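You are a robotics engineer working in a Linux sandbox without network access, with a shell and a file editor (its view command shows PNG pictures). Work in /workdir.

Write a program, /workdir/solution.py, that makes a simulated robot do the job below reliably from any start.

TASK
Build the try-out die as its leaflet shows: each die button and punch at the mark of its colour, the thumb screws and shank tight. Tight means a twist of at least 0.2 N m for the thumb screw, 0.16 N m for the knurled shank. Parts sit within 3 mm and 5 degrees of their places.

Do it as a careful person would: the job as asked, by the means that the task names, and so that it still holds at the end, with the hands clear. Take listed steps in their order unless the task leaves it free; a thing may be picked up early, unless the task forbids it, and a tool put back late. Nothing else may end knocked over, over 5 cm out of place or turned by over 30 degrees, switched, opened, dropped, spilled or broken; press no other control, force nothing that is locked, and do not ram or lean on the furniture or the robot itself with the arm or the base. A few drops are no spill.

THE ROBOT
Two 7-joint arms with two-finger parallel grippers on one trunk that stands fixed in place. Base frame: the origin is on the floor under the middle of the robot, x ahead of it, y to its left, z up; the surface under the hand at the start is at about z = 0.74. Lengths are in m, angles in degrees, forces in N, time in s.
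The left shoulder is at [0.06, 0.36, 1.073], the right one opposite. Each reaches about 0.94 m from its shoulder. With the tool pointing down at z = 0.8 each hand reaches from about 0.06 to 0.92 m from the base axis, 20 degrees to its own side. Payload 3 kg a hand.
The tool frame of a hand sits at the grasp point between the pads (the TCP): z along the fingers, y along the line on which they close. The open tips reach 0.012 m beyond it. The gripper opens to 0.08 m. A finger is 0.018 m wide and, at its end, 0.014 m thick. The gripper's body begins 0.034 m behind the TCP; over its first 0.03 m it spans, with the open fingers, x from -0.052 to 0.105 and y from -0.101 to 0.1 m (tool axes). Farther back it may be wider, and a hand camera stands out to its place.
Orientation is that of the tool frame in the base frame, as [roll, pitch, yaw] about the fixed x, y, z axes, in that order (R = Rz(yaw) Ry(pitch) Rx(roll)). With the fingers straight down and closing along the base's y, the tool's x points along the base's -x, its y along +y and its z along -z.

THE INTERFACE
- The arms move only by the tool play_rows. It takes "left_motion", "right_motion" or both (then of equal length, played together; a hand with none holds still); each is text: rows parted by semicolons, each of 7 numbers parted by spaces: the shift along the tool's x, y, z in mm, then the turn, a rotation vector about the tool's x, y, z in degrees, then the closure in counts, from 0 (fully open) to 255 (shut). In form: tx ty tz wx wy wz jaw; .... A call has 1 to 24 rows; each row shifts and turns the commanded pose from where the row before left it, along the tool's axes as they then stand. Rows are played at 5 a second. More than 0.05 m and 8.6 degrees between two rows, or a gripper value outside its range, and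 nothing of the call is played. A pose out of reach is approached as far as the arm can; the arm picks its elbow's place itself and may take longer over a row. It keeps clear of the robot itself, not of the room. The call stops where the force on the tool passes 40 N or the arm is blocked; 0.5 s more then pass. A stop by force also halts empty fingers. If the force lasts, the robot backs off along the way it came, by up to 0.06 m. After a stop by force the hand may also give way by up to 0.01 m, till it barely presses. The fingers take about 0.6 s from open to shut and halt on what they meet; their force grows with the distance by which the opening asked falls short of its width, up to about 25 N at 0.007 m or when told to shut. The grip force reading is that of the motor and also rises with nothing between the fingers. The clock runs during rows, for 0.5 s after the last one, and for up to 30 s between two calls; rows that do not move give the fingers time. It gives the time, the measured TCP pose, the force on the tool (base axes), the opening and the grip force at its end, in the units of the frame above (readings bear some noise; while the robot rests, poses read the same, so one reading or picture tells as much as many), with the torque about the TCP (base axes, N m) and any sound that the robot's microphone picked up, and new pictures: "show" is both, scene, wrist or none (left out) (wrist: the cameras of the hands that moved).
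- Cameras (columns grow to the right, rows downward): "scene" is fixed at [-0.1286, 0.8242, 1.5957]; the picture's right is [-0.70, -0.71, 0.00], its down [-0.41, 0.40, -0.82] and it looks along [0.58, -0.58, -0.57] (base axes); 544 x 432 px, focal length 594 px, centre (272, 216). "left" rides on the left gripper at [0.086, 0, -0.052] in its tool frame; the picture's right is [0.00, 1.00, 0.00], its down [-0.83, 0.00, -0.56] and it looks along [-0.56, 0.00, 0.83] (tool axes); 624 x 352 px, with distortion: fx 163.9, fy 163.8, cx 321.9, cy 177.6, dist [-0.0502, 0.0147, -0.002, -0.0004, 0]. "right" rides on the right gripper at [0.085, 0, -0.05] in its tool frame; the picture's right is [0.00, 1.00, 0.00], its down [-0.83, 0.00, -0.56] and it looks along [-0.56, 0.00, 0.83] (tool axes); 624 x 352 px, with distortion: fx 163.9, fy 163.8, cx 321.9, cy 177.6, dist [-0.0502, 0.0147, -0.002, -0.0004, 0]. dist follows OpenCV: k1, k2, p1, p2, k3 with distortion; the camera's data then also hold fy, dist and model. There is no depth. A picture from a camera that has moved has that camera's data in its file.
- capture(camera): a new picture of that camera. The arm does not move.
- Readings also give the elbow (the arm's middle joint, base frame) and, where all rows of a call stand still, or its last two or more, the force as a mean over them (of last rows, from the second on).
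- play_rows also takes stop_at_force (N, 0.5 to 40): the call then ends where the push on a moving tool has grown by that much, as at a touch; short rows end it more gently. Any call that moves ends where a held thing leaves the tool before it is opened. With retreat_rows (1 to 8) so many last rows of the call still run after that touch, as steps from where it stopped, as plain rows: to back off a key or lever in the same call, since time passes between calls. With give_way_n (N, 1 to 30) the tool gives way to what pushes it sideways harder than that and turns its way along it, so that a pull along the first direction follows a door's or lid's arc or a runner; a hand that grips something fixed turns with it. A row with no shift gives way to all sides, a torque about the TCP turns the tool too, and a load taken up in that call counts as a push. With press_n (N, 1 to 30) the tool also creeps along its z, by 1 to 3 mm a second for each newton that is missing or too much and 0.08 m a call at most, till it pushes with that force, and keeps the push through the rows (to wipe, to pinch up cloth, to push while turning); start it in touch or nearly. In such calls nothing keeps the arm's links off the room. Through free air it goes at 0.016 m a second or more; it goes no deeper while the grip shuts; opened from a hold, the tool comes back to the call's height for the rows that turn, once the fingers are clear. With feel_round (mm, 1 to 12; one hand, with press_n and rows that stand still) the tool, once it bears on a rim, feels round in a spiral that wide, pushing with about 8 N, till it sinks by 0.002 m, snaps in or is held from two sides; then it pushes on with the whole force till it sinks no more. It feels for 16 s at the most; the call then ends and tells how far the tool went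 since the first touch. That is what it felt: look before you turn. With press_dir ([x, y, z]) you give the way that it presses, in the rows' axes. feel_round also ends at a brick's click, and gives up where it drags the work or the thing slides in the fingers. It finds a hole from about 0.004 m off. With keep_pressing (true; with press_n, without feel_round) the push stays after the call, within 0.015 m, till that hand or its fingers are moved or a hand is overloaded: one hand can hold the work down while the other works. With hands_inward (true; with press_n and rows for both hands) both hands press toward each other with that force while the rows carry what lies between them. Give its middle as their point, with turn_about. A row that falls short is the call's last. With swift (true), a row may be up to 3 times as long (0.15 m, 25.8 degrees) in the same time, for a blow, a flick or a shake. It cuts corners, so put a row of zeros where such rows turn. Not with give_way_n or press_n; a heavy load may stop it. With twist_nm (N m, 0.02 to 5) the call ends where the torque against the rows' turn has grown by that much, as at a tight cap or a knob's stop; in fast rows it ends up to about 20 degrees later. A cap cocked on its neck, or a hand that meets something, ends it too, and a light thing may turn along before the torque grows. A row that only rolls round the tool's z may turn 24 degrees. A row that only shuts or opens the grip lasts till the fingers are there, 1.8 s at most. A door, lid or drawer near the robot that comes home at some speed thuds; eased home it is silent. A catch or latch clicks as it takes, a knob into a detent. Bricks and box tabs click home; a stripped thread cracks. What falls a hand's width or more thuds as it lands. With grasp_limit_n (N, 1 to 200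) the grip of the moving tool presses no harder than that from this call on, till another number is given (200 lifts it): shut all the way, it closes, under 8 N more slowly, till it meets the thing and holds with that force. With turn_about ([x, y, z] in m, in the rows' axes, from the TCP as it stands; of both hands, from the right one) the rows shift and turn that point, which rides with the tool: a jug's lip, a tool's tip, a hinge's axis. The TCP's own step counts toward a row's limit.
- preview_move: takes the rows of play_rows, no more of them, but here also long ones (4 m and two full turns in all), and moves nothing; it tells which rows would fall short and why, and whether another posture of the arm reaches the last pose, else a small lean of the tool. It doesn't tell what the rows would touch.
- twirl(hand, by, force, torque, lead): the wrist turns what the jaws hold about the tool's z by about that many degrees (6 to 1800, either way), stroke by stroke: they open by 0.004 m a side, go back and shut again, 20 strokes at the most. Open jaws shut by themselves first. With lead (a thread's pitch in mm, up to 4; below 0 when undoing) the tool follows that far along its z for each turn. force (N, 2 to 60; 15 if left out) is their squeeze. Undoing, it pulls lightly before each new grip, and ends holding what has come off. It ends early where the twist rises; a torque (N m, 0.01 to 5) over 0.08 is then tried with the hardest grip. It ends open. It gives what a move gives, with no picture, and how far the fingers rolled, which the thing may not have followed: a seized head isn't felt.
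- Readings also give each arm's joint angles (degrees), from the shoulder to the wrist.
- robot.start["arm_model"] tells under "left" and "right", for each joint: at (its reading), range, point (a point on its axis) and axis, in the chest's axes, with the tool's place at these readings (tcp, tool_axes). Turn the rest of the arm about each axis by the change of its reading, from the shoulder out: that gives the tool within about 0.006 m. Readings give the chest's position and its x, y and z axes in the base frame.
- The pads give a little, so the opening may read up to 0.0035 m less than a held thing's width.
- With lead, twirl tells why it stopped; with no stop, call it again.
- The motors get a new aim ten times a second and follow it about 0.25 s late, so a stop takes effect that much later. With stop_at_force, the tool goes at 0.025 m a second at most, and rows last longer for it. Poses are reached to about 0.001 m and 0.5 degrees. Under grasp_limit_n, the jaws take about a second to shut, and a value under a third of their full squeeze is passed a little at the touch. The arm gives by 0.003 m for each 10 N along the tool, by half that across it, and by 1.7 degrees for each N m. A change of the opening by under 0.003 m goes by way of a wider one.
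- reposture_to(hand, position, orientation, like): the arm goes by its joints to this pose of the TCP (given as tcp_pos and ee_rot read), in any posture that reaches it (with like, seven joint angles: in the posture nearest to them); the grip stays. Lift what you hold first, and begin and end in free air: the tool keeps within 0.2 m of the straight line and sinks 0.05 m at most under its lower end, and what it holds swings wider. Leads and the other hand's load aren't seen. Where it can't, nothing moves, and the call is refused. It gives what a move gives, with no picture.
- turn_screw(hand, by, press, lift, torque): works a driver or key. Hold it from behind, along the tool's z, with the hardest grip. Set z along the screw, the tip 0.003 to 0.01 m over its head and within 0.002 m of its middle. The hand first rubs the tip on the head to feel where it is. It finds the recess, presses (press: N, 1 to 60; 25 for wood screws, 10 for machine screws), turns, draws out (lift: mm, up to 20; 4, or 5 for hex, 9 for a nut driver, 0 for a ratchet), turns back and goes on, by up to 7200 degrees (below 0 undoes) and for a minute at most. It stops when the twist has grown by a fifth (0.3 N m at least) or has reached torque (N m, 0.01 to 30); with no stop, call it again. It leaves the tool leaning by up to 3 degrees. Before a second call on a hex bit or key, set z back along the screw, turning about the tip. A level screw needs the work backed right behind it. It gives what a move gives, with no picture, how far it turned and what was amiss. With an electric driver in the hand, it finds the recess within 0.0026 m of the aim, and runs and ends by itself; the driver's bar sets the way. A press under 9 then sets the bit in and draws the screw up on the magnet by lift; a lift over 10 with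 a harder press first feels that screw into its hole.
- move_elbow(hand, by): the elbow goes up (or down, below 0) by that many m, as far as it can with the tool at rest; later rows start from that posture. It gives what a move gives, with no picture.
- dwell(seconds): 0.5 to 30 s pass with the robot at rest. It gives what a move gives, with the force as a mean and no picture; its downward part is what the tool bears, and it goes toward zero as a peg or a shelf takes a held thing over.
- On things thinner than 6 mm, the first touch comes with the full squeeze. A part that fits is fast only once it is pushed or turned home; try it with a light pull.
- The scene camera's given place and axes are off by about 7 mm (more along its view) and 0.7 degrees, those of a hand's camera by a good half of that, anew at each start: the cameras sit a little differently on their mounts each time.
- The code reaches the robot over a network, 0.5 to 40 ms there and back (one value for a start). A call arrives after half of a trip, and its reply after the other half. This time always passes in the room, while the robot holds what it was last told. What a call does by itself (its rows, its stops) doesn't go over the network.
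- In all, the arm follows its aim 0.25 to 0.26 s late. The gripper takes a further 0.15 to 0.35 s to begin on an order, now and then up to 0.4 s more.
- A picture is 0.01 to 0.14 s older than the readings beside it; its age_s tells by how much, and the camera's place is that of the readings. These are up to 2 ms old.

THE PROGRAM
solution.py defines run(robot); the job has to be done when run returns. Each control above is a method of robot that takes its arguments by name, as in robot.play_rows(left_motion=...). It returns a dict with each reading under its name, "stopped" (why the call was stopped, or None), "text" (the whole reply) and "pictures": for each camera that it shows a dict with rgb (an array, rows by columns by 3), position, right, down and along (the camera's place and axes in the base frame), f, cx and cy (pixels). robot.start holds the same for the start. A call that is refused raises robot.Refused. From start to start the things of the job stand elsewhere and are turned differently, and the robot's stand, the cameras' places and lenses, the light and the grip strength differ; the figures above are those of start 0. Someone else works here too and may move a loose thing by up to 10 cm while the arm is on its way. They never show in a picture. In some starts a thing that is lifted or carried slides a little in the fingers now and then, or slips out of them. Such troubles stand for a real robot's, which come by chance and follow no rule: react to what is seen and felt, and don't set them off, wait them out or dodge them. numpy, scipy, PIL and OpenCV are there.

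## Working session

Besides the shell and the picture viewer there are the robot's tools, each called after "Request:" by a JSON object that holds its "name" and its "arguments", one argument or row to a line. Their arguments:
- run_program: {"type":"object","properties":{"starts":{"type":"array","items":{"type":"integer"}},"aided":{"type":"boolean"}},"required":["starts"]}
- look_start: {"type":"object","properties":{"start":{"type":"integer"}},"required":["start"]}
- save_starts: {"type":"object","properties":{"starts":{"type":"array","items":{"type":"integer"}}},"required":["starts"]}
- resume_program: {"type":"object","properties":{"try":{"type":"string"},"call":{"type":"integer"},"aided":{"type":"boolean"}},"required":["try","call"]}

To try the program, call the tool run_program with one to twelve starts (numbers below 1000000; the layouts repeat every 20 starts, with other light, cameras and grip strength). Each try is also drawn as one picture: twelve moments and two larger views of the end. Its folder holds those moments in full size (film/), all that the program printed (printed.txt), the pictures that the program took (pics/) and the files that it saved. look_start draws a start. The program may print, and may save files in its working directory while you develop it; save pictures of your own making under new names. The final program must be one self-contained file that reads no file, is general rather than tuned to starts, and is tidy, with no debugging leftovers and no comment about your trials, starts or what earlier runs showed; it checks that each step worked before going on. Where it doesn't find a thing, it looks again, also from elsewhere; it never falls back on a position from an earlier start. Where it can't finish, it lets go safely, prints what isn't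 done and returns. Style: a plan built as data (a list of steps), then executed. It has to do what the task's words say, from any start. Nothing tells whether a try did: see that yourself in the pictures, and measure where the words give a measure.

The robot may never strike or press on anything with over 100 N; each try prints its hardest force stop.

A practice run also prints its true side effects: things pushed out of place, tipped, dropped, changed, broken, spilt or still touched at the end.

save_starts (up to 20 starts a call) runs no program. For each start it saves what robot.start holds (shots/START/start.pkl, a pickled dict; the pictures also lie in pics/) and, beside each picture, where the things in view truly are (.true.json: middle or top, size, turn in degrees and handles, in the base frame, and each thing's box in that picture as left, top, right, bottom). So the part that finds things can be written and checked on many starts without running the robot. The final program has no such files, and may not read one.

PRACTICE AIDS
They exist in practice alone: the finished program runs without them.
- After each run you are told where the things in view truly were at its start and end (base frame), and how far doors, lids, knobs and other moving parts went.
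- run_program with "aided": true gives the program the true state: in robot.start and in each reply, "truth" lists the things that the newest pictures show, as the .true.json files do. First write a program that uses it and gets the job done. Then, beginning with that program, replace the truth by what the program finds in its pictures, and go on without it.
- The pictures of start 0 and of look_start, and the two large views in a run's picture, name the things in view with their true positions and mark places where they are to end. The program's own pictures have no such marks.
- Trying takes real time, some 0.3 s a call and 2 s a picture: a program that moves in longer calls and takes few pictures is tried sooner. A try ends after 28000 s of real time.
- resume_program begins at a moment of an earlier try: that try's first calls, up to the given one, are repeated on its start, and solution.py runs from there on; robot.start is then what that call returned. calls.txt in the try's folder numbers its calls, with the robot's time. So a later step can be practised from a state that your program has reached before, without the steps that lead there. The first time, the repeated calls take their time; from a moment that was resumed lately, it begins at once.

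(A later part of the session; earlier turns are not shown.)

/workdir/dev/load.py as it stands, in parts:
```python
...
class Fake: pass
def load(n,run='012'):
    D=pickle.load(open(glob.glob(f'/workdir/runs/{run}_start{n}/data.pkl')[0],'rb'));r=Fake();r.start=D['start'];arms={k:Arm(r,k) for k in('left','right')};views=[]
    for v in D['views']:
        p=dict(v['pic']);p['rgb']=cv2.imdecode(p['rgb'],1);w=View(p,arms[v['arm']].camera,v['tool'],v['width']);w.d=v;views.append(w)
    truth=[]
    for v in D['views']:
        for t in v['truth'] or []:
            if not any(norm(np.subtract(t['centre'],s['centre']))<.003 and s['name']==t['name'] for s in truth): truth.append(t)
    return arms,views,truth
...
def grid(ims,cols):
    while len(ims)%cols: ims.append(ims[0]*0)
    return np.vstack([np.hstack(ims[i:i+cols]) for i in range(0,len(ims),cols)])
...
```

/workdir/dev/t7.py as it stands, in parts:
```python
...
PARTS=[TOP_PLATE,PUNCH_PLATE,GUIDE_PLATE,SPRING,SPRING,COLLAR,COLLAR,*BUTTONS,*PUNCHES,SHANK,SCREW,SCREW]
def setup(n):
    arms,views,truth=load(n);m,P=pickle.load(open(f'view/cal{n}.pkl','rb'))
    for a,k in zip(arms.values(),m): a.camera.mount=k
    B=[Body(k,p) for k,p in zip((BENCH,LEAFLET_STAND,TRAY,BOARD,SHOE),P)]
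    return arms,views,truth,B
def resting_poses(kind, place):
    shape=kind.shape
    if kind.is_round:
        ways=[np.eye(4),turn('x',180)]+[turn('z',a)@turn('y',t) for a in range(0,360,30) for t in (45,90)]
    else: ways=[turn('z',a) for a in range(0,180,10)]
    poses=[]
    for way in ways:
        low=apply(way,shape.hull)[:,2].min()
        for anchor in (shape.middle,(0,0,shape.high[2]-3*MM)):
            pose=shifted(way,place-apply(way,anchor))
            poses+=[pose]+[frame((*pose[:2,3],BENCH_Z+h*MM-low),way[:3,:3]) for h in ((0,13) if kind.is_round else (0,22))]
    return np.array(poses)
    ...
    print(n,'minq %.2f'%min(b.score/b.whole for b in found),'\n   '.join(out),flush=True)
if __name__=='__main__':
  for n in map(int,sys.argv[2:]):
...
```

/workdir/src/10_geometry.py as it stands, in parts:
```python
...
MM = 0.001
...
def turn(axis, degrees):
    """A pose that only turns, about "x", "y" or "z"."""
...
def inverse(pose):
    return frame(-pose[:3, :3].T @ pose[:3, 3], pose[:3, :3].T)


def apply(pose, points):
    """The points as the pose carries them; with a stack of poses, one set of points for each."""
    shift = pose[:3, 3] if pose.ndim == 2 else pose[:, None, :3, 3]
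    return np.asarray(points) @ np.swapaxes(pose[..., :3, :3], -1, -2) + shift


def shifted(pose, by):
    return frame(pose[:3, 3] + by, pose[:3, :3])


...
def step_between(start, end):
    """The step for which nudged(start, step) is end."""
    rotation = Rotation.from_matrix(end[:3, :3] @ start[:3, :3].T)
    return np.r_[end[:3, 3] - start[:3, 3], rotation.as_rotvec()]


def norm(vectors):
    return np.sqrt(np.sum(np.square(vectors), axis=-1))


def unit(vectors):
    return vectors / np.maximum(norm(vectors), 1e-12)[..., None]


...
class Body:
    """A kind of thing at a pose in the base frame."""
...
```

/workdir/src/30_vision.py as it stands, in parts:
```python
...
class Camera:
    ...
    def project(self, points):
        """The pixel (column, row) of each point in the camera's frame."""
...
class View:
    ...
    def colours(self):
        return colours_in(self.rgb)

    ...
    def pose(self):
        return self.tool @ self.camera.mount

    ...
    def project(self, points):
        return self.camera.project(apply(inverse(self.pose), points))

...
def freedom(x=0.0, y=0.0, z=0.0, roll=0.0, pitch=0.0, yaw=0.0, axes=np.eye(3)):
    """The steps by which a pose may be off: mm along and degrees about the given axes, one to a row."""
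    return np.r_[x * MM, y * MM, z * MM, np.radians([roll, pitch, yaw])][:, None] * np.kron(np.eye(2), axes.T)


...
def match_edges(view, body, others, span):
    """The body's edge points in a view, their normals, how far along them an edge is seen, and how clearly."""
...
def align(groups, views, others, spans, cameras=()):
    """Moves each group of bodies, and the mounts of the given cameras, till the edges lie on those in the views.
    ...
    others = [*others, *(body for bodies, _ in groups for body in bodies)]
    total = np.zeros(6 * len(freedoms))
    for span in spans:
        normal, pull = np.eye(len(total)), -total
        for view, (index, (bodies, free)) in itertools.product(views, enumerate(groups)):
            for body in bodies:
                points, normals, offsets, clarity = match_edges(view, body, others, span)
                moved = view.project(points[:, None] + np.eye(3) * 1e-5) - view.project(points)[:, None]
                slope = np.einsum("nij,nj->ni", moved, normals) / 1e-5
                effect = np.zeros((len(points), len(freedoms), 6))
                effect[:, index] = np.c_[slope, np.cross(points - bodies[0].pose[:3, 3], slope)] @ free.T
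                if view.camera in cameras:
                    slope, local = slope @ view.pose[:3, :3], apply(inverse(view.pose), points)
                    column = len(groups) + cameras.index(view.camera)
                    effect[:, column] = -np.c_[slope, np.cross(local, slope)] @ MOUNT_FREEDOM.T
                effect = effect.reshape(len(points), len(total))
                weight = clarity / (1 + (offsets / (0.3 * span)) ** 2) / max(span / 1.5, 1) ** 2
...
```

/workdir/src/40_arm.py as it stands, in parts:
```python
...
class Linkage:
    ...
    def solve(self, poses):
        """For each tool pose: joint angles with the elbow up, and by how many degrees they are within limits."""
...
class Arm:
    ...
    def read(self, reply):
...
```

```bash
cd /workdir && cat > dev/t8.py <<'EOF'
exec(open('dev/t7.py').read().split("if __name__")[0])
pal=np.array([(140,120,100),(60,120,60),(160,60,20),(0,200,230),(0,100,255),(0,0,200),(0,0,0),(255,255,255)],'uint8')
ims=[]
for n in (0,1,4,5):
    arms,views,truth,B=setup(n)
    for v in (views[1],views[5]):
        im=np.clip(v.rgb[...,::-1],0,255).astype('uint8');lab=pal[v.colours.argmax(0)].reshape(im.shape)
        u=np.clip(v.project(B[2].middle),(150,110),(624-150,352-110)).astype(int);s=np.s_[u[1]-110:u[1]+110,u[0]-150:u[0]+150]
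        ims+=[im[s][::-1,::-1],lab[s][::-1,::-1]]
cv2.imwrite('view/a.png',cv2.resize(grid(ims,4),None,fx=1.5,fy=1.5,interpolation=cv2.INTER_NEAREST))
EOF
python dev/t8.py
```

```text
(no output)
```

View /workdir/view/a.png

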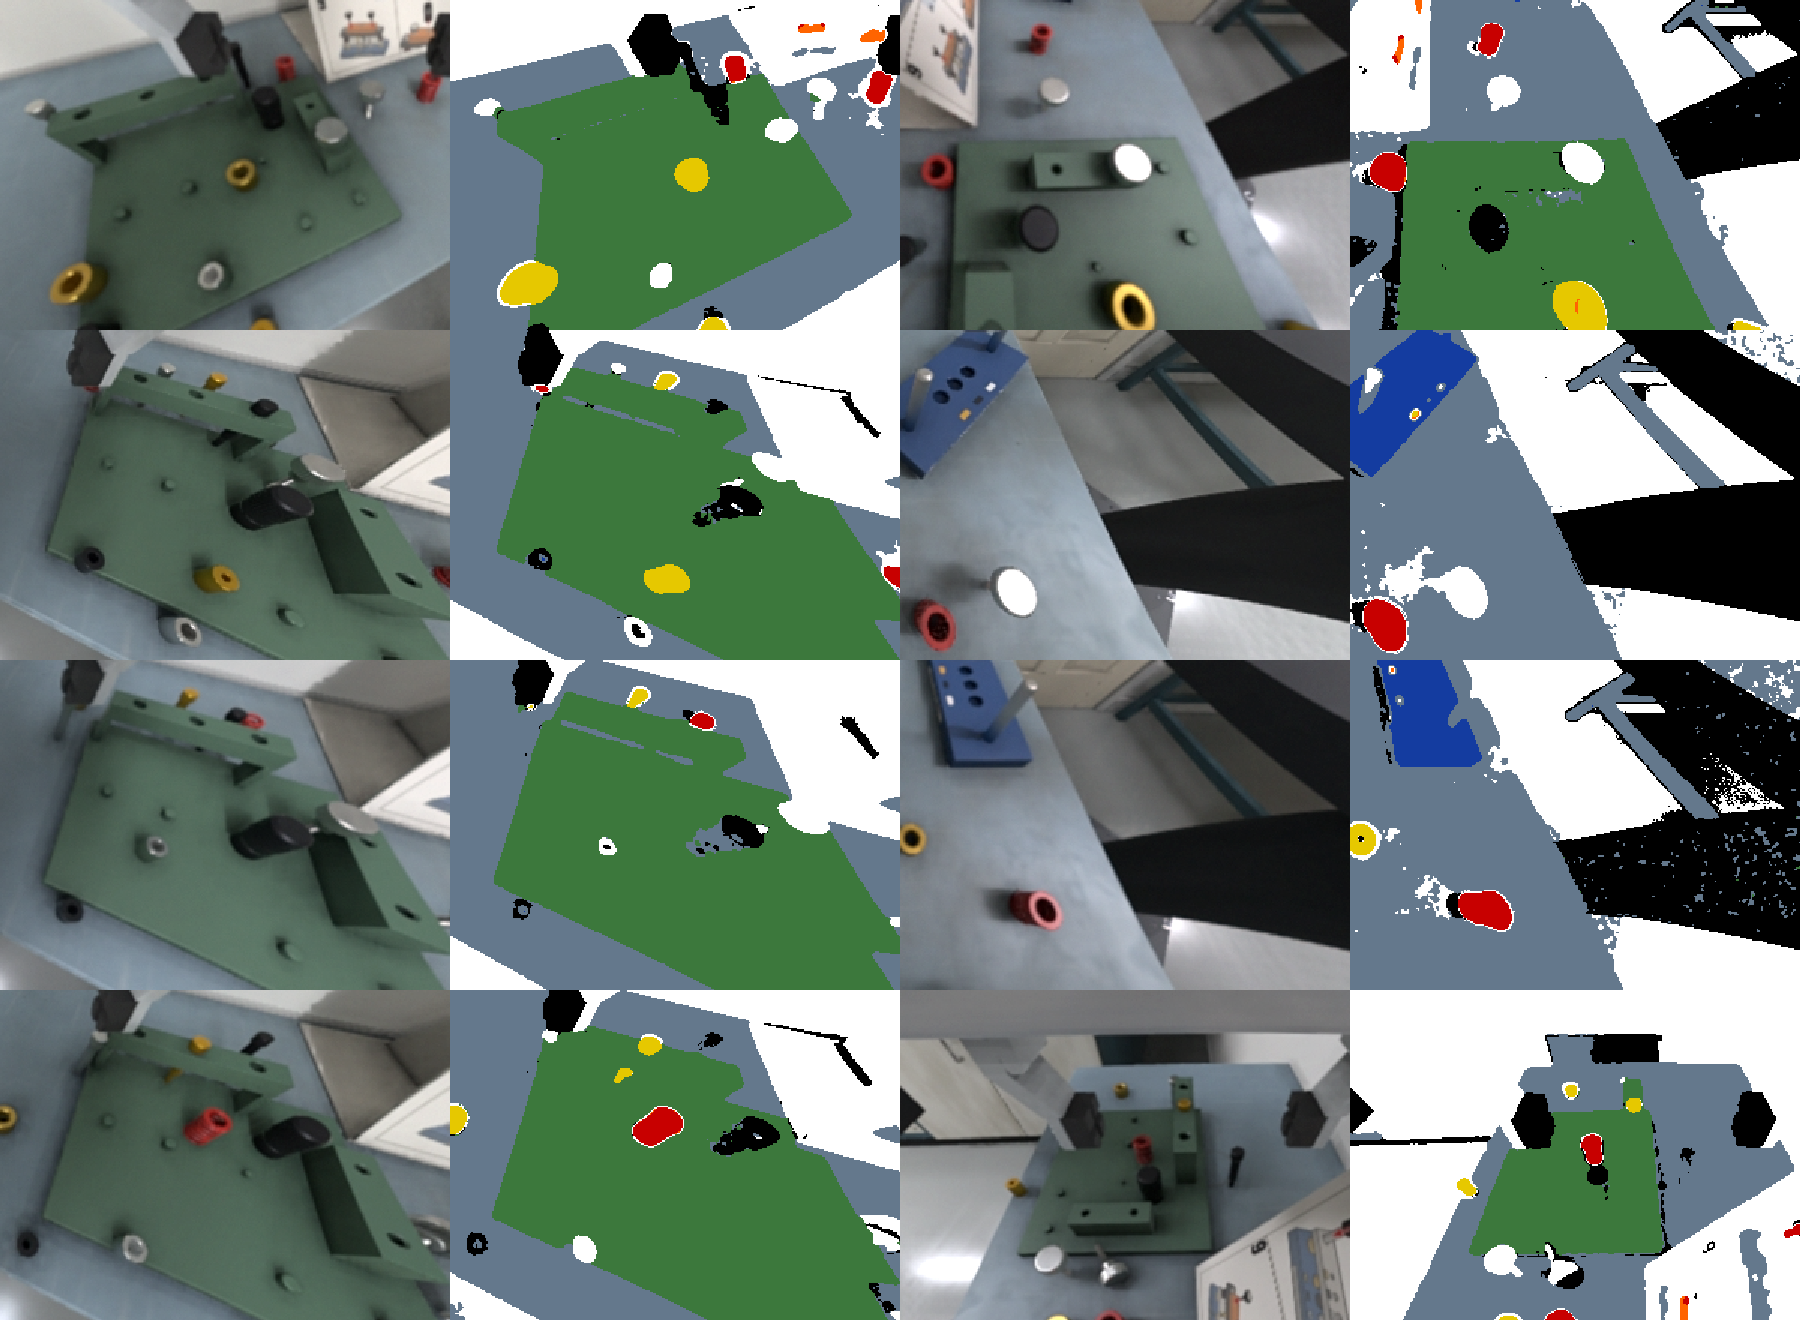

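Request:
{"name": "run_program", "arguments": {
  "starts": [12,13,14,15,16,17,18,19],
  "aided": true
}}

```text
start 12: the program ran to its end; ended at 151 s after 144 calls; force stops 0; side effects: none; picture: runs/013_start12/film.png
truly, at the start (base frame, m): die shoe middle [0.61, -0.135, 0.792], turned -64.0 degrees; gold die button middle [0.544, 0.191, 0.75], turned -31.0 degrees; gold punch middle [0.801, 0.27, 0.769], turned 64.0 degrees; black die button middle [0.606, 0.37, 0.75], turned -89.0 degrees; black punch middle [0.768, 0.215, 0.769], turned 13.0 degrees; silver die button middle [0.583, 0.288, 0.762], turned -90.0 degrees; silver punch middle [0.763, 0.344, 0.769], turned -156.0 degrees; brass collar middle [0.571, 0.413, 0.748], turned 124.0 degrees; die spring middle [0.827, 0.325, 0.755], turned 106.0 degrees; brass collar middle [0.617, 0.274, 0.76], turned -172.0 degrees; die spring middle [0.632, 0.031, 0.755], turned -47.0 degrees; guide plate middle [0.761, -0.442, 0.767], turned -87.0 degrees; punch plate middle [0.618, -0.45, 0.768], turned -87.0 degrees; top plate middle [0.689, -0.446, 0.775], turned -87.0 degrees; thumb screw middle [0.631, 0.148, 0.775], turned -90.0 degrees; thumb screw middle [0.679, 0.148, 0.775], turned -90.0 degrees
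truly, at the end (base frame, m): die shoe middle [0.61, -0.135, 0.792], turned -64.0 degrees; gold die button middle [0.544, 0.191, 0.75], turned -31.0 degrees; gold punch middle [0.801, 0.27, 0.769], turned 64.0 degrees; black die button middle [0.606, 0.37, 0.75], turned -89.0 degrees; black punch middle [0.768, 0.215, 0.769], turned 13.0 degrees; silver die button middle [0.583, 0.288, 0.762], turned -90.0 degrees; silver punch middle [0.763, 0.344, 0.769], turned -156.0 degrees; brass collar middle [0.571, 0.413, 0.748], turned 124.0 degrees; die spring middle [0.827, 0.325, 0.755], turned 106.0 degrees; brass collar middle [0.617, 0.274, 0.76], turned -172.0 degrees; die spring middle [0.632, 0.031, 0.755], turned -47.0 degrees; guide plate middle [0.761, -0.442, 0.767], turned -87.0 degrees; punch plate middle [0.618, -0.45, 0.768], turned -87.0 degrees; top plate middle [0.689, -0.446, 0.775], turned -87.0 degrees; thumb screw middle [0.631, 0.148, 0.775], turned -90.0 degrees; thumb screw middle [0.679, 0.148, 0.775], turned -90.0 degrees
bench [ 0.72 -0.1 ] 1.0

start 13: the program ran to its end; ended at 153 s after 150 calls; force stops 0; side effects: none; picture: runs/013_start13/film.png
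truly, at the start (base frame, m): die shoe middle [0.614, -0.075, 0.792], turned 121.0 degrees; gold die button middle [0.531, 0.305, 0.75], turned -56.0 degrees; gold punch middle [0.758, 0.315, 0.769], turned 39.0 degrees; black die button middle [0.607, 0.43, 0.748], turned 178.0 degrees; black punch middle [0.777, 0.224, 0.769], turned -60.0 degrees; silver die button middle [0.539, 0.351, 0.748], turned 110.0 degrees; silver punch middle [0.793, 0.42, 0.769], turned -143.0 degrees; brass collar middle [0.576, 0.132, 0.748], turned 57.0 degrees; brass collar middle [0.557, 0.079, 0.748], turned 1.0 degrees; die spring middle [0.691, 0.48, 0.755], turned 7.0 degrees; guide plate middle [0.737, -0.391, 0.767], turned -92.0 degrees; punch plate middle [0.593, -0.387, 0.768], turned -92.0 degrees; top plate middle [0.665, -0.389, 0.775], turned -92.0 degrees; thumb screw middle [0.631, 0.198, 0.775], turned -90.0 degrees; thumb screw middle [0.707, 0.154, 0.761], turned 142.0 degrees; knurled shank middle [0.695, 0.279, 0.772], turned -5.0 degrees
truly, at the end (base frame, m): die shoe middle [0.614, -0.075, 0.792], turned 121.0 degrees; gold die button middle [0.531, 0.305, 0.75], turned -56.0 degrees; gold punch middle [0.758, 0.315, 0.769], turned 39.0 degrees; black die button middle [0.607, 0.43, 0.748], turned 178.0 degrees; black punch middle [0.777, 0.224, 0.769], turned -60.0 degrees; silver die button middle [0.539, 0.351, 0.748], turned 110.0 degrees; silver punch middle [0.793, 0.42, 0.769], turned -143.0 degrees; brass collar middle [0.576, 0.132, 0.748], turned 57.0 degrees; die spring middle [0.781, 0.378, 0.751], turned -90.0 degrees; brass collar middle [0.557, 0.079, 0.748], turned 1.0 degrees; die spring middle [0.691, 0.48, 0.755], turned 7.0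 degrees; guide plate middle [0.737, -0.391, 0.767], turned -92.0 degrees; punch plate middle [0.593, -0.387, 0.768], turned -92.0 degrees; top plate middle [0.665, -0.389, 0.775], turned -92.0 degrees; thumb screw middle [0.631, 0.198, 0.775], turned -90.0 degrees; thumb screw middle [0.707, 0.154, 0.761], turned 142.0 degrees
bench [ 0.72 -0.06] -1.0

start 14: the program ran to its end; ended at 148 s after 144 calls; force stops 0; side effects: none; picture: runs/013_start14/film.png
truly, at the start (base frame, m): die shoe middle [0.623, -0.11, 0.792], turned -70.0 degrees; gold die button middle [0.557, 0.227, 0.762], turned 37.0 degrees; gold punch middle [0.806, 0.245, 0.769], turned -32.0 degrees; black die button middle [0.573, 0.355, 0.762], turned 176.0 degrees; black punch middle [0.748, 0.129, 0.781], turned 21.0 degrees; silver die button middle [0.583, 0.288, 0.762], turned -90.0 degrees; silver punch middle [0.73, 0.328, 0.783], turned -90.0 degrees; brass collar middle [0.529, 0.327, 0.748], turned -65.0 degrees; die spring middle [0.661, 0.122, 0.767], turned -79.0 degrees; brass collar middle [0.746, 0.375, 0.748], turned -81.0 degrees; die spring middle [0.605, 0.175, 0.767], turned -172.0 degrees; guide plate middle [0.733, -0.446, 0.767], turned -93.0 degrees; punch plate middle [0.532, -0.414, 0.746], turned 90.0 degrees; top plate middle [0.661, -0.443, 0.775], turned -93.0 degrees; thumb screw middle [0.618, 0.052, 0.761], turned 58.0 degrees; thumb screw middle [0.683, 0.067, 0.761], turned -64.0 degrees
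truly, at the end (base frame, m): die shoe middle [0.623, -0.11, 0.792], turned -70.0 degrees; gold die button middle [0.557, 0.227, 0.762], turned 37.0 degrees; gold punch middle [0.806, 0.245, 0.769], turned -32.0 degrees; black die button middle [0.573, 0.355, 0.762], turned 176.0 degrees; black punch middle [0.748, 0.129, 0.781], turned 21.0 degrees; silver die button middle [0.583, 0.288, 0.762], turned -90.0 degrees; silver punch middle [0.73, 0.328, 0.783], turned -90.0 degrees; brass collar middle [0.529, 0.327, 0.748], turned -65.0 degrees; die spring middle [0.661, 0.122, 0.767], turned -79.0 degrees; brass collar middle [0.746, 0.375, 0.748], turned -81.0 degrees; die spring middle [0.605, 0.175, 0.767], turned -172.0 degrees; guide plate middle [0.733, -0.446, 0.767], turned -93.0 degrees; punch plate middle [0.532, -0.414, 0.746], turned 90.0 degrees; top plate middle [0.661, -0.443, 0.775], turned -93.0 degrees; thumb screw middle [0.618, 0.052, 0.761], turned 58.0 degrees; thumb screw middle [0.683, 0.067, 0.761], turned -64.0 degrees
bench [ 0.72 -0.12] -1.0

start 15: the program ran to its end; ended at 152 s after 144 calls; force stops 0; side effects: none; picture: runs/013_start15/film.png
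truly, at the start (base frame, m): die shoe middle [0.615, -0.047, 0.792], turned -33.0 degrees; gold die button middle [0.536, 0.301, 0.75], turned -139.0 degrees; gold punch middle [0.783, 0.302, 0.769], turned 129.0 degrees; black die button middle [0.609, 0.471, 0.75], turned -133.0 degrees; black punch middle [0.785, 0.234, 0.769], turned -33.0 degrees; silver die button middle [0.562, 0.339, 0.762], turned -115.0 degrees; silver punch middle [0.794, 0.386, 0.769], turned 15.0 degrees; brass collar middle [0.62, 0.094, 0.748], turned -170.0 degrees; die spring middle [0.829, 0.359, 0.755], turned -74.0 degrees; brass collar middle [0.584, 0.153, 0.748], turned 99.0 degrees; die spring middle [0.689, 0.438, 0.755], turned -36.0 degrees; guide plate middle [0.727, -0.403, 0.767], turned -97.0 degrees; punch plate middle [0.584, -0.386, 0.768], turned -97.0 degrees; top plate middle [0.655, -0.395, 0.775], turned -97.0 degrees; thumb screw middle [0.638, 0.165, 0.761], turned -111.0 degrees; thumb screw middle [0.695, 0.178, 0.773], turned 65.0 degrees
truly, at the end (base frame, m): die shoe middle [0.615, -0.047, 0.792], turned -33.0 degrees; gold die button middle [0.536, 0.301, 0.75], turned -139.0 degrees; gold punch middle [0.783, 0.302, 0.769], turned 129.0 degrees; black die button middle [0.609, 0.471, 0.75], turned -133.0 degrees; black punch middle [0.785, 0.234, 0.769], turned -33.0 degrees; silver die button middle [0.562, 0.339, 0.762], turned -115.0 degrees; silver punch middle [0.794, 0.386, 0.769], turned 15.0 degrees; brass collar middle [0.62, 0.094, 0.748], turned -170.0 degrees; die spring middle [0.829, 0.359, 0.755], turned -74.0 degrees; brass collar middle [0.584, 0.153, 0.748], turned 99.0 degrees; die spring middle [0.689, 0.438, 0.755],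 turned -36.0 degrees; guide plate middle [0.727, -0.403, 0.767], turned -97.0 degrees; punch plate middle [0.584, -0.386, 0.768], turned -97.0 degrees; top plate middle [0.655, -0.395, 0.775], turned -97.0 degrees; thumb screw middle [0.638, 0.165, 0.761], turned -111.0 degrees; thumb screw middle [0.695, 0.178, 0.773], turned 65.0 degrees
bench [ 0.72 -0.07] 1.0

start 16: the program ran to its end; ended at 148 s after 144 calls; force stops 0; side effects: none; picture: runs/013_start16/film.png
truly, at the start (base frame, m): die shoe middle [0.618, -0.106, 0.792], turned -158.0 degrees; gold die button middle [0.569, 0.217, 0.762], turned 51.0 degrees; gold punch middle [0.697, 0.252, 0.758], turned -112.0 degrees; black die button middle [0.562, 0.422, 0.75], turned 125.0 degrees; black punch middle [0.73, 0.228, 0.783], turned -90.0 degrees; silver die button middle [0.526, 0.275, 0.75], turned 35.0 degrees; silver punch middle [0.701, 0.334, 0.781], turned -37.0 degrees; brass collar middle [0.806, 0.295, 0.748], turned -120.0 degrees; die spring middle [0.701, 0.085, 0.755], turned -46.0 degrees; brass collar middle [0.532, 0.236, 0.748], turned -7.0 degrees; die spring middle [0.668, 0.416, 0.755], turned 177.0 degrees; guide plate middle [0.704, -0.443, 0.767], turned -90.0 degrees; punch plate middle [0.56, -0.444, 0.768], turned -90.0 degrees; top plate middle [0.655, -0.285, 0.753], turned -150.0 degrees; thumb screw middle [0.627, 0.119, 0.773], turned -23.0 degrees; thumb screw middle [0.679, 0.148, 0.775], turned -90.0 degrees
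truly, at the end (base frame, m): die shoe middle [0.618, -0.106, 0.792], turned -158.0 degrees; gold die button middle [0.569, 0.217, 0.762], turned 51.0 degrees; gold punch middle [0.697, 0.252, 0.758], turned -112.0 degrees; black die button middle [0.562, 0.422, 0.75], turned 125.0 degrees; black punch middle [0.73, 0.228, 0.783], turned -90.0 degrees; silver die button middle [0.526, 0.275, 0.75], turned 35.0 degrees; silver punch middle [0.701, 0.334, 0.781], turned -37.0 degrees; brass collar middle [0.806, 0.295, 0.748], turned -120.0 degrees; die spring middle [0.701, 0.085, 0.755], turned -46.0 degrees; brass collar middle [0.532, 0.236, 0.748], turned -7.0 degrees; die spring middle [0.668, 0.416, 0.755], turned 177.0 degrees; guide plate middle [0.704, -0.443, 0.767], turned -90.0 degrees; punch plate middle [0.56, -0.444, 0.768], turned -90.0 degrees; top plate middle [0.655, -0.285, 0.753], turned -150.0 degrees; thumb screw middle [0.627, 0.119, 0.773], turned -23.0 degrees; thumb screw middle [0.679, 0.148, 0.775], turned -90.0 degrees
bench [ 0.72 -0.12] -1.0

start 17: the program ran to its end; ended at 147 s after 144 calls; force stops 0; side effects: none; picture: runs/013_start17/film.png
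truly, at the start (base frame, m): die shoe middle [0.618, -0.106, 0.792], turned 113.0 degrees; gold die button middle [0.531, 0.269, 0.75], turned 45.0 degrees; gold punch middle [0.73, 0.278, 0.783], turned -90.0 degrees; black die button middle [0.595, 0.387, 0.75], turned -23.0 degrees; black punch middle [0.772, 0.167, 0.769], turned 121.0 degrees; silver die button middle [0.583, 0.288, 0.762], turned -90.0 degrees; silver punch middle [0.79, 0.382, 0.769], turned -168.0 degrees; brass collar middle [0.768, 0.225, 0.748], turned 122.0 degrees; die spring middle [0.683, 0.342, 0.767], turned 30.0 degrees; brass collar middle [0.8, 0.298, 0.748], turned -159.0 degrees; die spring middle [0.556, 0.095, 0.755], turned -33.0 degrees; guide plate middle [0.705, -0.435, 0.767], turned -88.0 degrees; punch plate middle [0.561, -0.441, 0.768], turned -88.0 degrees; top plate middle [0.633, -0.438, 0.775], turned -88.0 degrees; thumb screw middle [0.634, 0.093, 0.748], turned 83.0 degrees; thumb screw middle [0.701, 0.149, 0.774], turned -45.0 degrees
truly, at the end (base frame, m): die shoe middle [0.618, -0.106, 0.792], turned 113.0 degrees; gold die button middle [0.531, 0.269, 0.75], turned 45.0 degrees; gold punch middle [0.73, 0.278, 0.783], turned -90.0 degrees; black die button middle [0.595, 0.387, 0.75], turned -23.0 degrees; black punch middle [0.772, 0.167, 0.769], turned 121.0 degrees; silver die button middle [0.583, 0.288, 0.762], turned -90.0 degrees; silver punch middle [0.79, 0.382, 0.769], turned -168.0 degrees; brass collar middle [0.768, 0.225, 0.748], turned 122.0 degrees; die spring middle [0.683, 0.342, 0.767], turned 30.0 degrees; brass collar middle [0.8, 0.298, 0.748], turned -159.0 degrees; die spring middle [0.556, 0.095, 0.755], turned -33.0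 degrees; guide plate middle [0.705, -0.435, 0.767], turned -88.0 degrees; punch plate middle [0.561, -0.441, 0.768], turned -88.0 degrees; top plate middle [0.633, -0.438, 0.775], turned -88.0 degrees; thumb screw middle [0.634, 0.093, 0.748], turned 83.0 degrees; thumb screw middle [0.701, 0.149, 0.774], turned -45.0 degrees
bench [ 0.72 -0.11] -1.0

start 18: the program ran to its end; ended at 148 s after 144 calls; force stops 0; side effects: none; picture: runs/013_start18/film.png
truly, at the start (base frame, m): die shoe middle [0.635, 0.001, 0.792], turned 63.0 degrees; gold die button middle [0.53, 0.303, 0.75], turned 162.0 degrees; gold punch middle [0.708, 0.348, 0.758], turned -179.0 degrees; black die button middle [0.583, 0.433, 0.762], turned -90.0 degrees; black punch middle [0.785, 0.294, 0.769], turned -65.0 degrees; silver die button middle [0.615, 0.39, 0.762], turned 157.0 degrees; silver punch middle [0.712, 0.497, 0.746], turned -176.0 degrees; brass collar middle [0.561, 0.508, 0.748], turned -146.0 degrees; die spring middle [0.812, 0.409, 0.755], turned -47.0 degrees; brass collar middle [0.524, -0.087, 0.748], turned -75.0 degrees; die spring middle [0.61, 0.524, 0.755], turned 177.0 degrees; guide plate middle [0.723, -0.34, 0.767], turned -90.0 degrees; punch plate middle [0.579, -0.34, 0.768], turned -90.0 degrees; top plate middle [0.822, -0.329, 0.753], turned -146.0 degrees; thumb screw middle [0.631, 0.248, 0.775], turned -90.0 degrees; thumb screw middle [0.647, 0.167, 0.761], turned 59.0 degrees
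truly, at the end (base frame, m): die shoe middle [0.635, 0.001, 0.792], turned 63.0 degrees; gold die button middle [0.53, 0.303, 0.75], turned 162.0 degrees; gold punch middle [0.708, 0.348, 0.758], turned -179.0 degrees; black die button middle [0.583, 0.433, 0.762], turned -90.0 degrees; black punch middle [0.785, 0.294, 0.769], turned -65.0 degrees; silver die button middle [0.615, 0.39, 0.762], turned 157.0 degrees; silver punch middle [0.712, 0.497, 0.746], turned -176.0 degrees; brass collar middle [0.561, 0.508, 0.748], turned -146.0 degrees; die spring middle [0.812, 0.409, 0.755], turned -47.0 degrees; brass collar middle [0.524, -0.087, 0.748], turned -75.0 degrees; die spring middle [0.61, 0.524, 0.755], turned 177.0 degrees; guide plate middle [0.723, -0.34, 0.767], turned -90.0 degrees; punch plate middle [0.579, -0.34, 0.768], turned -90.0 degrees; top plate middle [0.822, -0.329, 0.753], turned -146.0 degrees; thumb screw middle [0.631, 0.248, 0.775], turned -90.0 degrees; thumb screw middle [0.647, 0.167, 0.761], turned 59.0 degrees
bench [ 0.71 -0.01] -1.0

start 19: the program ran to its end; ended at 157 s after 145 calls; force stops 1, the hardest at 47 N; side effects: none; picture: runs/013_start19/film.png
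truly, at the start (base frame, m): die shoe middle [0.599, -0.183, 0.792], turned -78.0 degrees; gold die button middle [0.523, 0.127, 0.75], turned -10.0 degrees; gold punch middle [0.762, 0.145, 0.769], turned -6.0 degrees; black die button middle [0.583, 0.233, 0.762], turned -90.0 degrees; black punch middle [0.712, 0.084, 0.781], turned -93.0 degrees; silver die button middle [0.534, 0.174, 0.75], turned -131.0 degrees; silver punch middle [0.697, 0.233, 0.781], turned -102.0 degrees; brass collar middle [0.567, 0.134, 0.76], turned -7.0 degrees; die spring middle [0.554, 0.293, 0.755], turned 33.0 degrees; brass collar middle [0.527, 0.216, 0.748], turned -58.0 degrees; die spring middle [0.786, 0.19, 0.755], turned 52.0 degrees; guide plate middle [0.727, -0.538, 0.767], turned -90.0 degrees; punch plate middle [0.612, -0.357, 0.746], turned -175.0 degrees; top plate middle [0.6, -0.54, 0.765], turned 3.0 degrees; thumb screw middle [0.606, 0.044, 0.773], turned -48.0 degrees; thumb screw middle [0.658, -0.04, 0.761], turned -149.0 degrees
truly, at the end (base frame, m): die shoe middle [0.599, -0.183, 0.792], turned -78.0 degrees; gold die button middle [0.523, 0.127, 0.75], turned -10.0 degrees; gold punch middle [0.762, 0.145, 0.769], turned -6.0 degrees; black die button middle [0.583, 0.233, 0.762], turned -90.0 degrees; black punch middle [0.712, 0.084, 0.781], turned -93.0 degrees; silver die button middle [0.534, 0.174, 0.75], turned -131.0 degrees; silver punch middle [0.697, 0.233, 0.781], turned -102.0 degrees; brass collar middle [0.567, 0.134, 0.76], turned -7.0 degrees; die spring middle [0.554, 0.293, 0.755], turned 33.0 degrees; brass collar middle [0.527, 0.216, 0.748], turned -58.0 degrees; die spring middle [0.786, 0.19, 0.755], turned 52.0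 degrees; guide plate middle [0.727, -0.538, 0.767], turned -90.0 degrees; punch plate middle [0.612, -0.357, 0.746], turned -175.0 degrees; top plate middle [0.6, -0.54, 0.765], turned 3.0 degrees; thumb screw middle [0.606, 0.044, 0.773], turned -48.0 degrees; thumb screw middle [0.658, -0.04, 0.761], turned -149.0 degrees
bench [ 0.72 -0.24] 0.0
stopped stopped in row 14 (right hand): the force on the tool passed its limit at 47 N (the readings are from after the stop); the commanded pose is now the measured one
```

```bash
cd /workdir; lscpu | grep -E "Model name|Flags" | sed 's/.*\(avx2\).*\(avx512[a-z]*\).*/\1 \2/' | cut -c1-200; df -h /workdir | tail -1; OMP_NUM_THREADS=1 python - <<'EOF'
import numpy as np,time
for n,k,m in ((20000,16,16),(20000,48,16),(4000,48,16),(20000,36,12),(4000,144,16)):
    a=np.random.rand(n,k).astype('f');b=np.random.rand(k,m).astype('f');g=a@b;t=time.time()
    for _ in range(100): a@b
    t1=time.time()
    for _ in range(100): a.T@g
    print(n,k,m,2*n*k*m*100/(t1-t)/1e9,2*n*k*m*100/(time.time()-t1)/1e9)
EOF
python - <<'EOF'
exec(open('/workdir/dev/load.py').read())
for n in (5,6,8):
    for t in load(n)[2]:
        if t['tilt']>20: print(t)
EOF
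```

```text
/dev/vda        252G  2.2G   79G   3% /
20000 16 16 95.96405612655288 47.369221308040146
20000 48 16 127.79598000476078 61.11454564771951
4000 48 16 117.4022951070615 63.213962066427904
20000 36 12 64.94348000465945 41.26014637367642
4000 144 16 124.71070208256037 73.56285511689647
{'name': 'thumb screw', 'centre': [0.651, 0.107, 0.754], 'size': [0.025, 0.025, 0.042], 'yaw': 39.0, 'tilt': 94, 'foot_top_z': [0.735, 0.773]}
{'name': 'gold die button', 'centre': [0.537, 0.209, 0.748], 'size': [0.016, 0.016, 0.02], 'yaw': -92.0, 'tilt': 90, 'foot_top_z': [0.738, 0.757]}
{'name': 'gold punch', 'centre': [0.784, 0.312, 0.746], 'size': [0.015, 0.015, 0.059], 'yaw': -168.0, 'tilt': 87, 'foot_top_z': [0.736, 0.757]}
{'name': 'silver die button', 'centre': [0.541, 0.304, 0.748], 'size': [0.016, 0.016, 0.02], 'yaw': -90.0, 'tilt': 90, 'foot_top_z': [0.738, 0.757]}
{'name': 'silver punch', 'centre': [0.779, 0.308, 0.752], 'size': [0.015, 0.015, 0.059], 'yaw': -74.0, 'tilt': 100, 'foot_top_z': [0.737, 0.768]}bash: lscpu: command not found
```

```bash
cd /workdir && export OMP_NUM_THREADS=1 && sed -i "s/def load(n,run='012')/def load(n,run='01[23]')/" dev/load.py && (python dev/t5.py 12 13 14 15 > /tmp/a.txt & python dev/t5.py 16 17 18 19 > /tmp/b.txt; wait; cat /tmp/a.txt /tmp/b.txt | grep board | sed 's/ t0.0//g; s/  */ /g; s/740. //g')
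cat > dev/gt.py <<'EOF'
# ground-truth bodies + best calibration for the static data sets
exec(open('/workdir/dev/t7.py').read().split("def resting")[0])
KINDS={k.name:k for k in PARTS+[SHOE]}
def edge_score(b,views,others):
    s=0
    for v in views:
        _,_,o,c=match_edges(v,b,others,2);s+=np.sum(c*np.exp(-o**2/1.0))-.3*len(o)
    return s
def body_of(t,views,others,score=None):
    k=KINDS[t['name']]
    def mk(a):
        R=turn('z',a)@turn('y',t['tilt'])@turn('z',t['yaw']-a)
        mid=k.shape.middle*(1,1,0)+(0,0,t['size'][2]/2)
        return Body(k,shifted(R,t['centre']-apply(R,mid)))
    if t['tilt']<1.5 or t['tilt']>178.5: return mk(0)
    near=sorted(views,key=lambda v:norm(v.eye-t['centre']))[:10]
    f=lambda a:(score or edge_score)(mk(a),near,others)
    a=max(range(0,360,10),key=f);return mk(max(range(a-8,a+9,2),key=f))
if __name__=='__main__':
  for n in map(int,sys.argv[1:]):
    arms,views,truth,B=setup(n);m0=[a.camera.mount for a in arms.values()]
    parts=[body_of(t,views,B) for t in truth if t['name']!='die shoe']
    align([([b],freedom(5,5,yaw=3)) for b in B[2:]]+[([b],freedom(.1,.1,.1,*([.5]*3 if b.tilt>1 else [0,0,.3]))) for b in parts],views,[B[1]],(2,2,1.5,1.5,1.5,1.5),[a.camera for a in arms.values()])
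    print(n,len(parts),*[(step_between(np.eye(4),inverse(m)@a.camera.mount)*np.r_[[1000]*3,[57.3]*3]).round(1) for m,a in zip(m0,arms.values())],flush=True)
    pickle.dump(([a.camera.mount for a in arms.values()],[b.pose for b in B],[(b.kind.name,b.pose) for b in parts]),open(f'view/gt{n}.pkl','wb'))
EOF
python dev/gt.py $(seq 0 9) > /tmp/a.txt & python dev/gt.py $(seq 10 19) > /tmp/b.txt; wait; cat /tmp/a.txt /tmp/b.txt
```

```text
 board [ -37.2 -339.8 0. ] y2.9 shoe [ 609.5 -134.7 ] y-63.5 [([0.61, -0.135], -64.0)] [-0.3 2.4 -0.2 0.2 0.2 0.4] [-2.4 2.6 -9.1 0. -0.2 -0. ]
 board [ -61.8 -331.2 -0. ] y-1.7 shoe [613.9 -75.3 ] y-238.1 [([0.614, -0.075], 121.0)] [-1.4 2.9 1.4 0.4 0.1 0.2] [-5.1 -0.2 -0.3 -0. -0.1 -0.4]
 board [ -66.5 -334.9 -0. ] y-2.7 shoe [ 622.7 -109.4 ] y-70.4 [([0.623, -0.11], -70.0)] [ 3.5 2.3 -4.2 0.4 0.1 -0.1] [ 1.6 -1.9 7.8 -0.2 -0. -0.5]
 board [ -71.6 -336.7 -0. ] y-7.2 shoe [615.2 -46.7 ] y-31.9 [([0.615, -0.047], -33.0)] [ 1.2 0.6 -4.3 0.3 -0.1 -0.3] [ 2.5 0.4 -2.8 0.2 0.5 -0.2]
 board [ -94.2 -335. -0. ] y0.6 shoe [ 618. -105.9 ] y-157.9 [([0.618, -0.106], -158.0)] [ 0.1 1.8 -10. -0.1 -0.2 0.1] [-1.2 2.9 6.3 -0.1 -0. -0.1]
 board [ -93.1 -330.1 -0. ] y2.2 shoe [ 618.3 -105.4 ] y-247.8 [([0.618, -0.106], 113.0)] [ 3.7 2.5 5.9 0. -0.1 -0.3] [ 0.1 0.3 -1.7 -0.3 0.1 -0.4]
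 board [ -74.4 -332.6 -0. ] y-0.0 shoe [634.6 1.2 ] y62.9 [([0.635, 0.001], 63.0)] [ 4.1 2.6 0. 0.3 0. -0.5] [ 2.1 0.2 -0.6 -0.3 -0.1 0. ]
 board [ -71.4 -329.9 -0. ] y-0.2 shoe [ 598.7 -183.3 ] y-78.5 [([0.599, -0.183], -78.0)] [ 3.1 1.1 -0.6 -0.4 0.2 0. ] [-0.4 -0.4 5.5 0.1 0.3 -0. ]
0 15 [ 0.1 -0.1  0.7 -0.  -0.1  0. ] [ 0.4  0.1  0.8 -0.  -0.   0. ]
1 16 [-0.7 -0.7  0.9 -0.1  0.   0.1] [-0.3 -0.   0.7  0.   0.1  0. ]
2 15 [-0.5 -0.7  0.8 -0.1 -0.  -0. ] [-0.2 -0.1  0.1  0.  -0.  -0. ]
3 15 [0. 0. 0. 0. 0. 0.] [-0.3  0.3  0.2  0.1  0.   0. ]
4 16 [-0.2 -0.4  0.  -0.1  0.   0. ] [-0.3  0.5  0.2  0.1  0.  -0. ]
5 15 [-0.4 -0.3  0.  -0.   0.   0. ] [-0.1  1.2  0.1  0.4 -0.  -0.1]
6 16 [ 0.  -0.4  0.7 -0.1 -0.  -0. ] [-0.1 -0.4  0.5 -0.   0.   0.1]
7 15 [-0.5 -0.6  0.8 -0.1 -0.   0. ] [0.1 0.1 0.5 0.  0.  0. ]
8 15 [-0.  -0.7  0.7 -0.1 -0.   0. ] [ 1.3  1.4 -0.3  0.4 -0.4 -0.1]
9 15 [ 0.4 -0.1  1.1 -0.  -0.2 -0. ] [-0.6  0.9  0.1  0.1  0.1 -0. ]
10 15 [-0.4 -0.2  0.3 -0.   0.   0. ] [ 0.1 -0.   0.2  0.  -0.   0. ]
11 15 [-0.5 -0.6  1.  -0.1 -0.   0. ] [ 0.1  0.1 -0.3  0.1 -0.   0. ]
12 15 [-0.4 -0.1  0.7 -0.   0.   0. ] [ 0.  -0.1  0.   0.  -0.   0.1]
13 16 [-0.5 -0.3  0.7 -0.1  0.   0.1] [-0.9  0.8  0.8  0.2  0.2  0. ]
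14 16 [ 0.1 -0.3  0.9 -0.  -0.1  0. ] [-0.1  0.5 -0.   0.1 -0.   0. ]
15 15 [-0.1 -0.2  1.1 -0.  -0.1 -0. ] [-0.1  0.6  0.3  0.1 -0.  -0. ]
16 15 [-0.1 -0.3  0.8 -0.1 -0.1  0. ] [-0.4  0.2 -0.2  0.1  0.   0. ]
17 15 [-0.2  0.1  0.7  0.1 -0.  -0. ] [-2.  -0.9  2.9 -0.   0.4  0.4]
18 15 [ 0.2 -0.2  0.8 -0.  -0.1  0. ] [ 0.  -0.1 -0.1 -0.  -0.  -0. ]
19 15 [ 0.5 -0.2  0.9 -0.1 -0.1 -0. ] [-0.3  0.1  0.4  0.   0.   0. ]
```

```bash
cd /workdir && cat > dev/dims.py <<'EOF'
exec(open('/workdir/dev/gt.py').read().split("if __name__")[0])
from scipy.spatial import cKDTree
def gt(n):
    arms,views,truth=load(n);m,P,Q=pickle.load(open(f'view/gt{n}.pkl','rb'))
    for a,k in zip(arms.values(),m): a.camera.mount=k
    return views,[Body(k,p) for k,p in zip((BENCH,LEAFLET_STAND,TRAY,BOARD,SHOE),P)]+[Body(KINDS[k],p) for k,p in Q]
def prim(s): return [s.boxes.reshape(-1,6)/MM,s.rounds/MM,s.holes/MM,s.marks.reshape(-1,6)/MM]
N={}
for n in range(0,20,1):
    views,B=gt(n)
    for b in B[2:]:
        s=b.shape;P=prim(s);size=sum(p.size for p in P);H,g=N.setdefault(b.kind.name,(np.zeros((size,size)),np.zeros(size),s))[:2]
        for v in views:
            if norm(v.eye-b.middle)>(.2 if b.kind.is_round else .3): continue
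            X,nr,o,c=match_edges(v,b,B[1:],2)
            if not len(X): continue
            mv=v.project(X[:,None]+np.eye(3)*1e-5)-v.project(X)[:,None];sl=np.einsum('nij,nj->ni',mv,nr)/1e-5@b.pose[:3,:3]*MM
            L=apply(inverse(b.pose),X)/MM;J=[]
            for gi,G in enumerate(P):
                for p in G:
                    if len(p)==6:
                        on=np.abs(np.repeat(L,2,1)-p)<1e-3;ins=np.all((L>p[::2]-1e-3)&(L<p[1::2]+1e-3),1)&(on.reshape(-1,3,2).any(2).sum(1)>=2)
                        J.append(np.repeat(sl,2,1)*on*ins[:,None])
                    else:
                        d=L[:,:2]-p[:2];ins=(np.abs(norm(d)-p[4])<1e-3)&(L[:,2]>p[2]-1e-3)&(L[:,2]<p[3]+1e-3);f=0 if b.kind.is_round else 1
                        J.append(np.c_[sl[:,:2]*f,sl[:,2]*(np.abs(L[:,2]-p[2])<1e-3),sl[:,2]*(np.abs(L[:,2]-p[3])<1e-3),np.sum(sl[:,:2]*unit(d),1)]*ins[:,None])
            J=np.hstack(J);w=c/(1+(o/1.2)**2);H+=J.T@(J*w[:,None]);g+=J.T@(w*o)
for k,(H,g,s) in N.items():
    d=np.linalg.solve(H+np.eye(len(g))*2,g);i=0;print(k)
    for G in prim(s):
        if len(G): print('  ',' '.join('('+','.join('%.1f'%x for x in r)+')' for r in G+d[i:i+G.size].reshape(G.shape)))
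        i+=G.size
EOF
python dev/dims.py
```

```text
parts tray
   (-100.0,100.0,-120.0,120.0,0.0,12.0) (63.0,87.0,-35.0,115.0,47.0,65.0) (63.0,87.0,-35.0,-27.0,12.0,47.0) (63.0,87.0,107.0,115.0,12.0,47.0) (-40.0,40.0,-102.0,-78.0,12.0,38.0)
   (0.0,95.0,12.0,18.0,3.0) (0.0,36.0,12.0,18.0,3.0) (0.0,-26.0,12.0,18.0,3.0) (-72.0,-93.0,12.0,18.0,3.0) (-72.0,-45.0,12.0,18.0,3.0) (-72.0,50.0,12.0,18.0,3.0) (-72.0,95.0,12.0,18.0,3.0)
   (75.0,-10.0,47.0,65.0,6.6) (75.0,40.0,47.0,65.0,6.6) (75.0,90.0,47.0,65.0,6.6) (-24.0,-90.0,13.0,38.0,3.9) (24.0,-90.0,13.0,38.0,3.9)
plate board
   (-100.0,100.0,-100.0,100.0,0.0,12.0) (-95.0,95.0,-40.0,-30.0,12.0,22.0) (-95.0,95.0,30.0,40.0,12.0,22.0)
die shoe
   (-100.0,100.0,-40.0,40.0,0.0,22.0)
   (-76.0,0.0,22.0,103.0,6.0) (76.0,0.0,22.0,103.0,6.0)
   (-25.0,0.0,14.0,22.0,8.9) (0.0,0.0,14.0,22.0,8.9) (25.0,0.0,14.0,22.0,8.9)
   (-31.0,-19.0,-33.0,-27.0,22.0,22.0) (-6.0,6.0,-33.0,-27.0,22.0,22.0) (19.0,31.0,-33.0,-27.0,22.0,22.0)
gold die button
   (0.0,0.0,-0.0,19.9,7.8)
   (0.0,0.0,0.0,20.0,2.8)
gold punch
   (0.0,0.0,0.5,13.8,2.4) (0.0,0.0,14.2,51.0,5.3) (0.0,0.0,50.6,59.0,7.4)
black die button
   (0.0,0.0,0.3,19.9,7.9)
   (0.0,0.0,0.0,20.2,3.9)
black punch
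   (0.0,0.0,0.7,14.0,3.4) (0.0,0.0,14.2,51.0,5.4) (0.0,0.0,50.8,59.1,7.4)
silver die button
   (0.0,0.0,-0.1,19.9,7.8)
   (0.0,0.0,0.0,20.1,4.8)
silver punch
   (0.0,0.0,0.6,13.8,4.5) (0.0,0.0,14.0,51.0,5.4) (0.0,0.0,50.7,59.2,7.3)
brass collar
   (0.0,0.0,0.0,16.0,11.8)
   (0.0,0.0,0.1,15.7,6.9)
die spring
   (0.0,0.0,-0.1,30.1,10.8)
   (0.0,0.0,0.0,30.0,7.0)
guide plate
   (-89.9,89.8,-19.9,20.0,0.6,9.9)
   (-75.9,-0.1,0.0,9.7,6.8) (76.0,-0.1,0.0,9.8,7.0) (-25.0,-0.0,0.0,9.7,3.7) (-0.0,0.0,0.0,9.7,4.8) (25.0,-0.1,0.0,9.8,5.8)
   (-31.2,-19.0,-18.7,-11.8,10.0,10.0) (-6.2,6.1,-17.9,-11.7,10.1,10.1)
punch plate
   (-90.1,89.9,-19.9,19.8,-0.1,12.0)
   (-76.1,-0.2,0.0,11.8,7.1) (76.1,-0.1,0.0,11.9,7.0) (-25.1,-0.1,0.0,12.0,6.8) (-0.1,-0.1,0.0,12.0,6.7) (24.9,-0.1,0.0,11.9,6.7) (-48.1,-0.2,0.0,11.9,4.1) (48.0,-0.1,0.0,11.9,4.1)
top plate
   (-61.8,61.9,-19.9,19.8,0.3,15.9)
   (0.0,-0.1,16.2,25.3,3.6)
   (-25.0,0.0,0.0,9.0,9.0) (0.0,0.0,0.0,9.0,9.0) (25.0,0.0,0.0,9.0,9.0) (-48.1,-0.1,0.0,15.8,4.1) (48.0,-0.1,0.0,15.9,4.1)
thumb screw
   (0.0,0.0,0.1,24.0,2.7) (0.0,0.0,24.1,32.4,6.5) (0.0,0.0,32.3,41.8,12.4)
knurled shank
   (0.0,0.0,0.5,39.3,12.4)
   (0.0,0.0,0.0,12.0,5.0)
```

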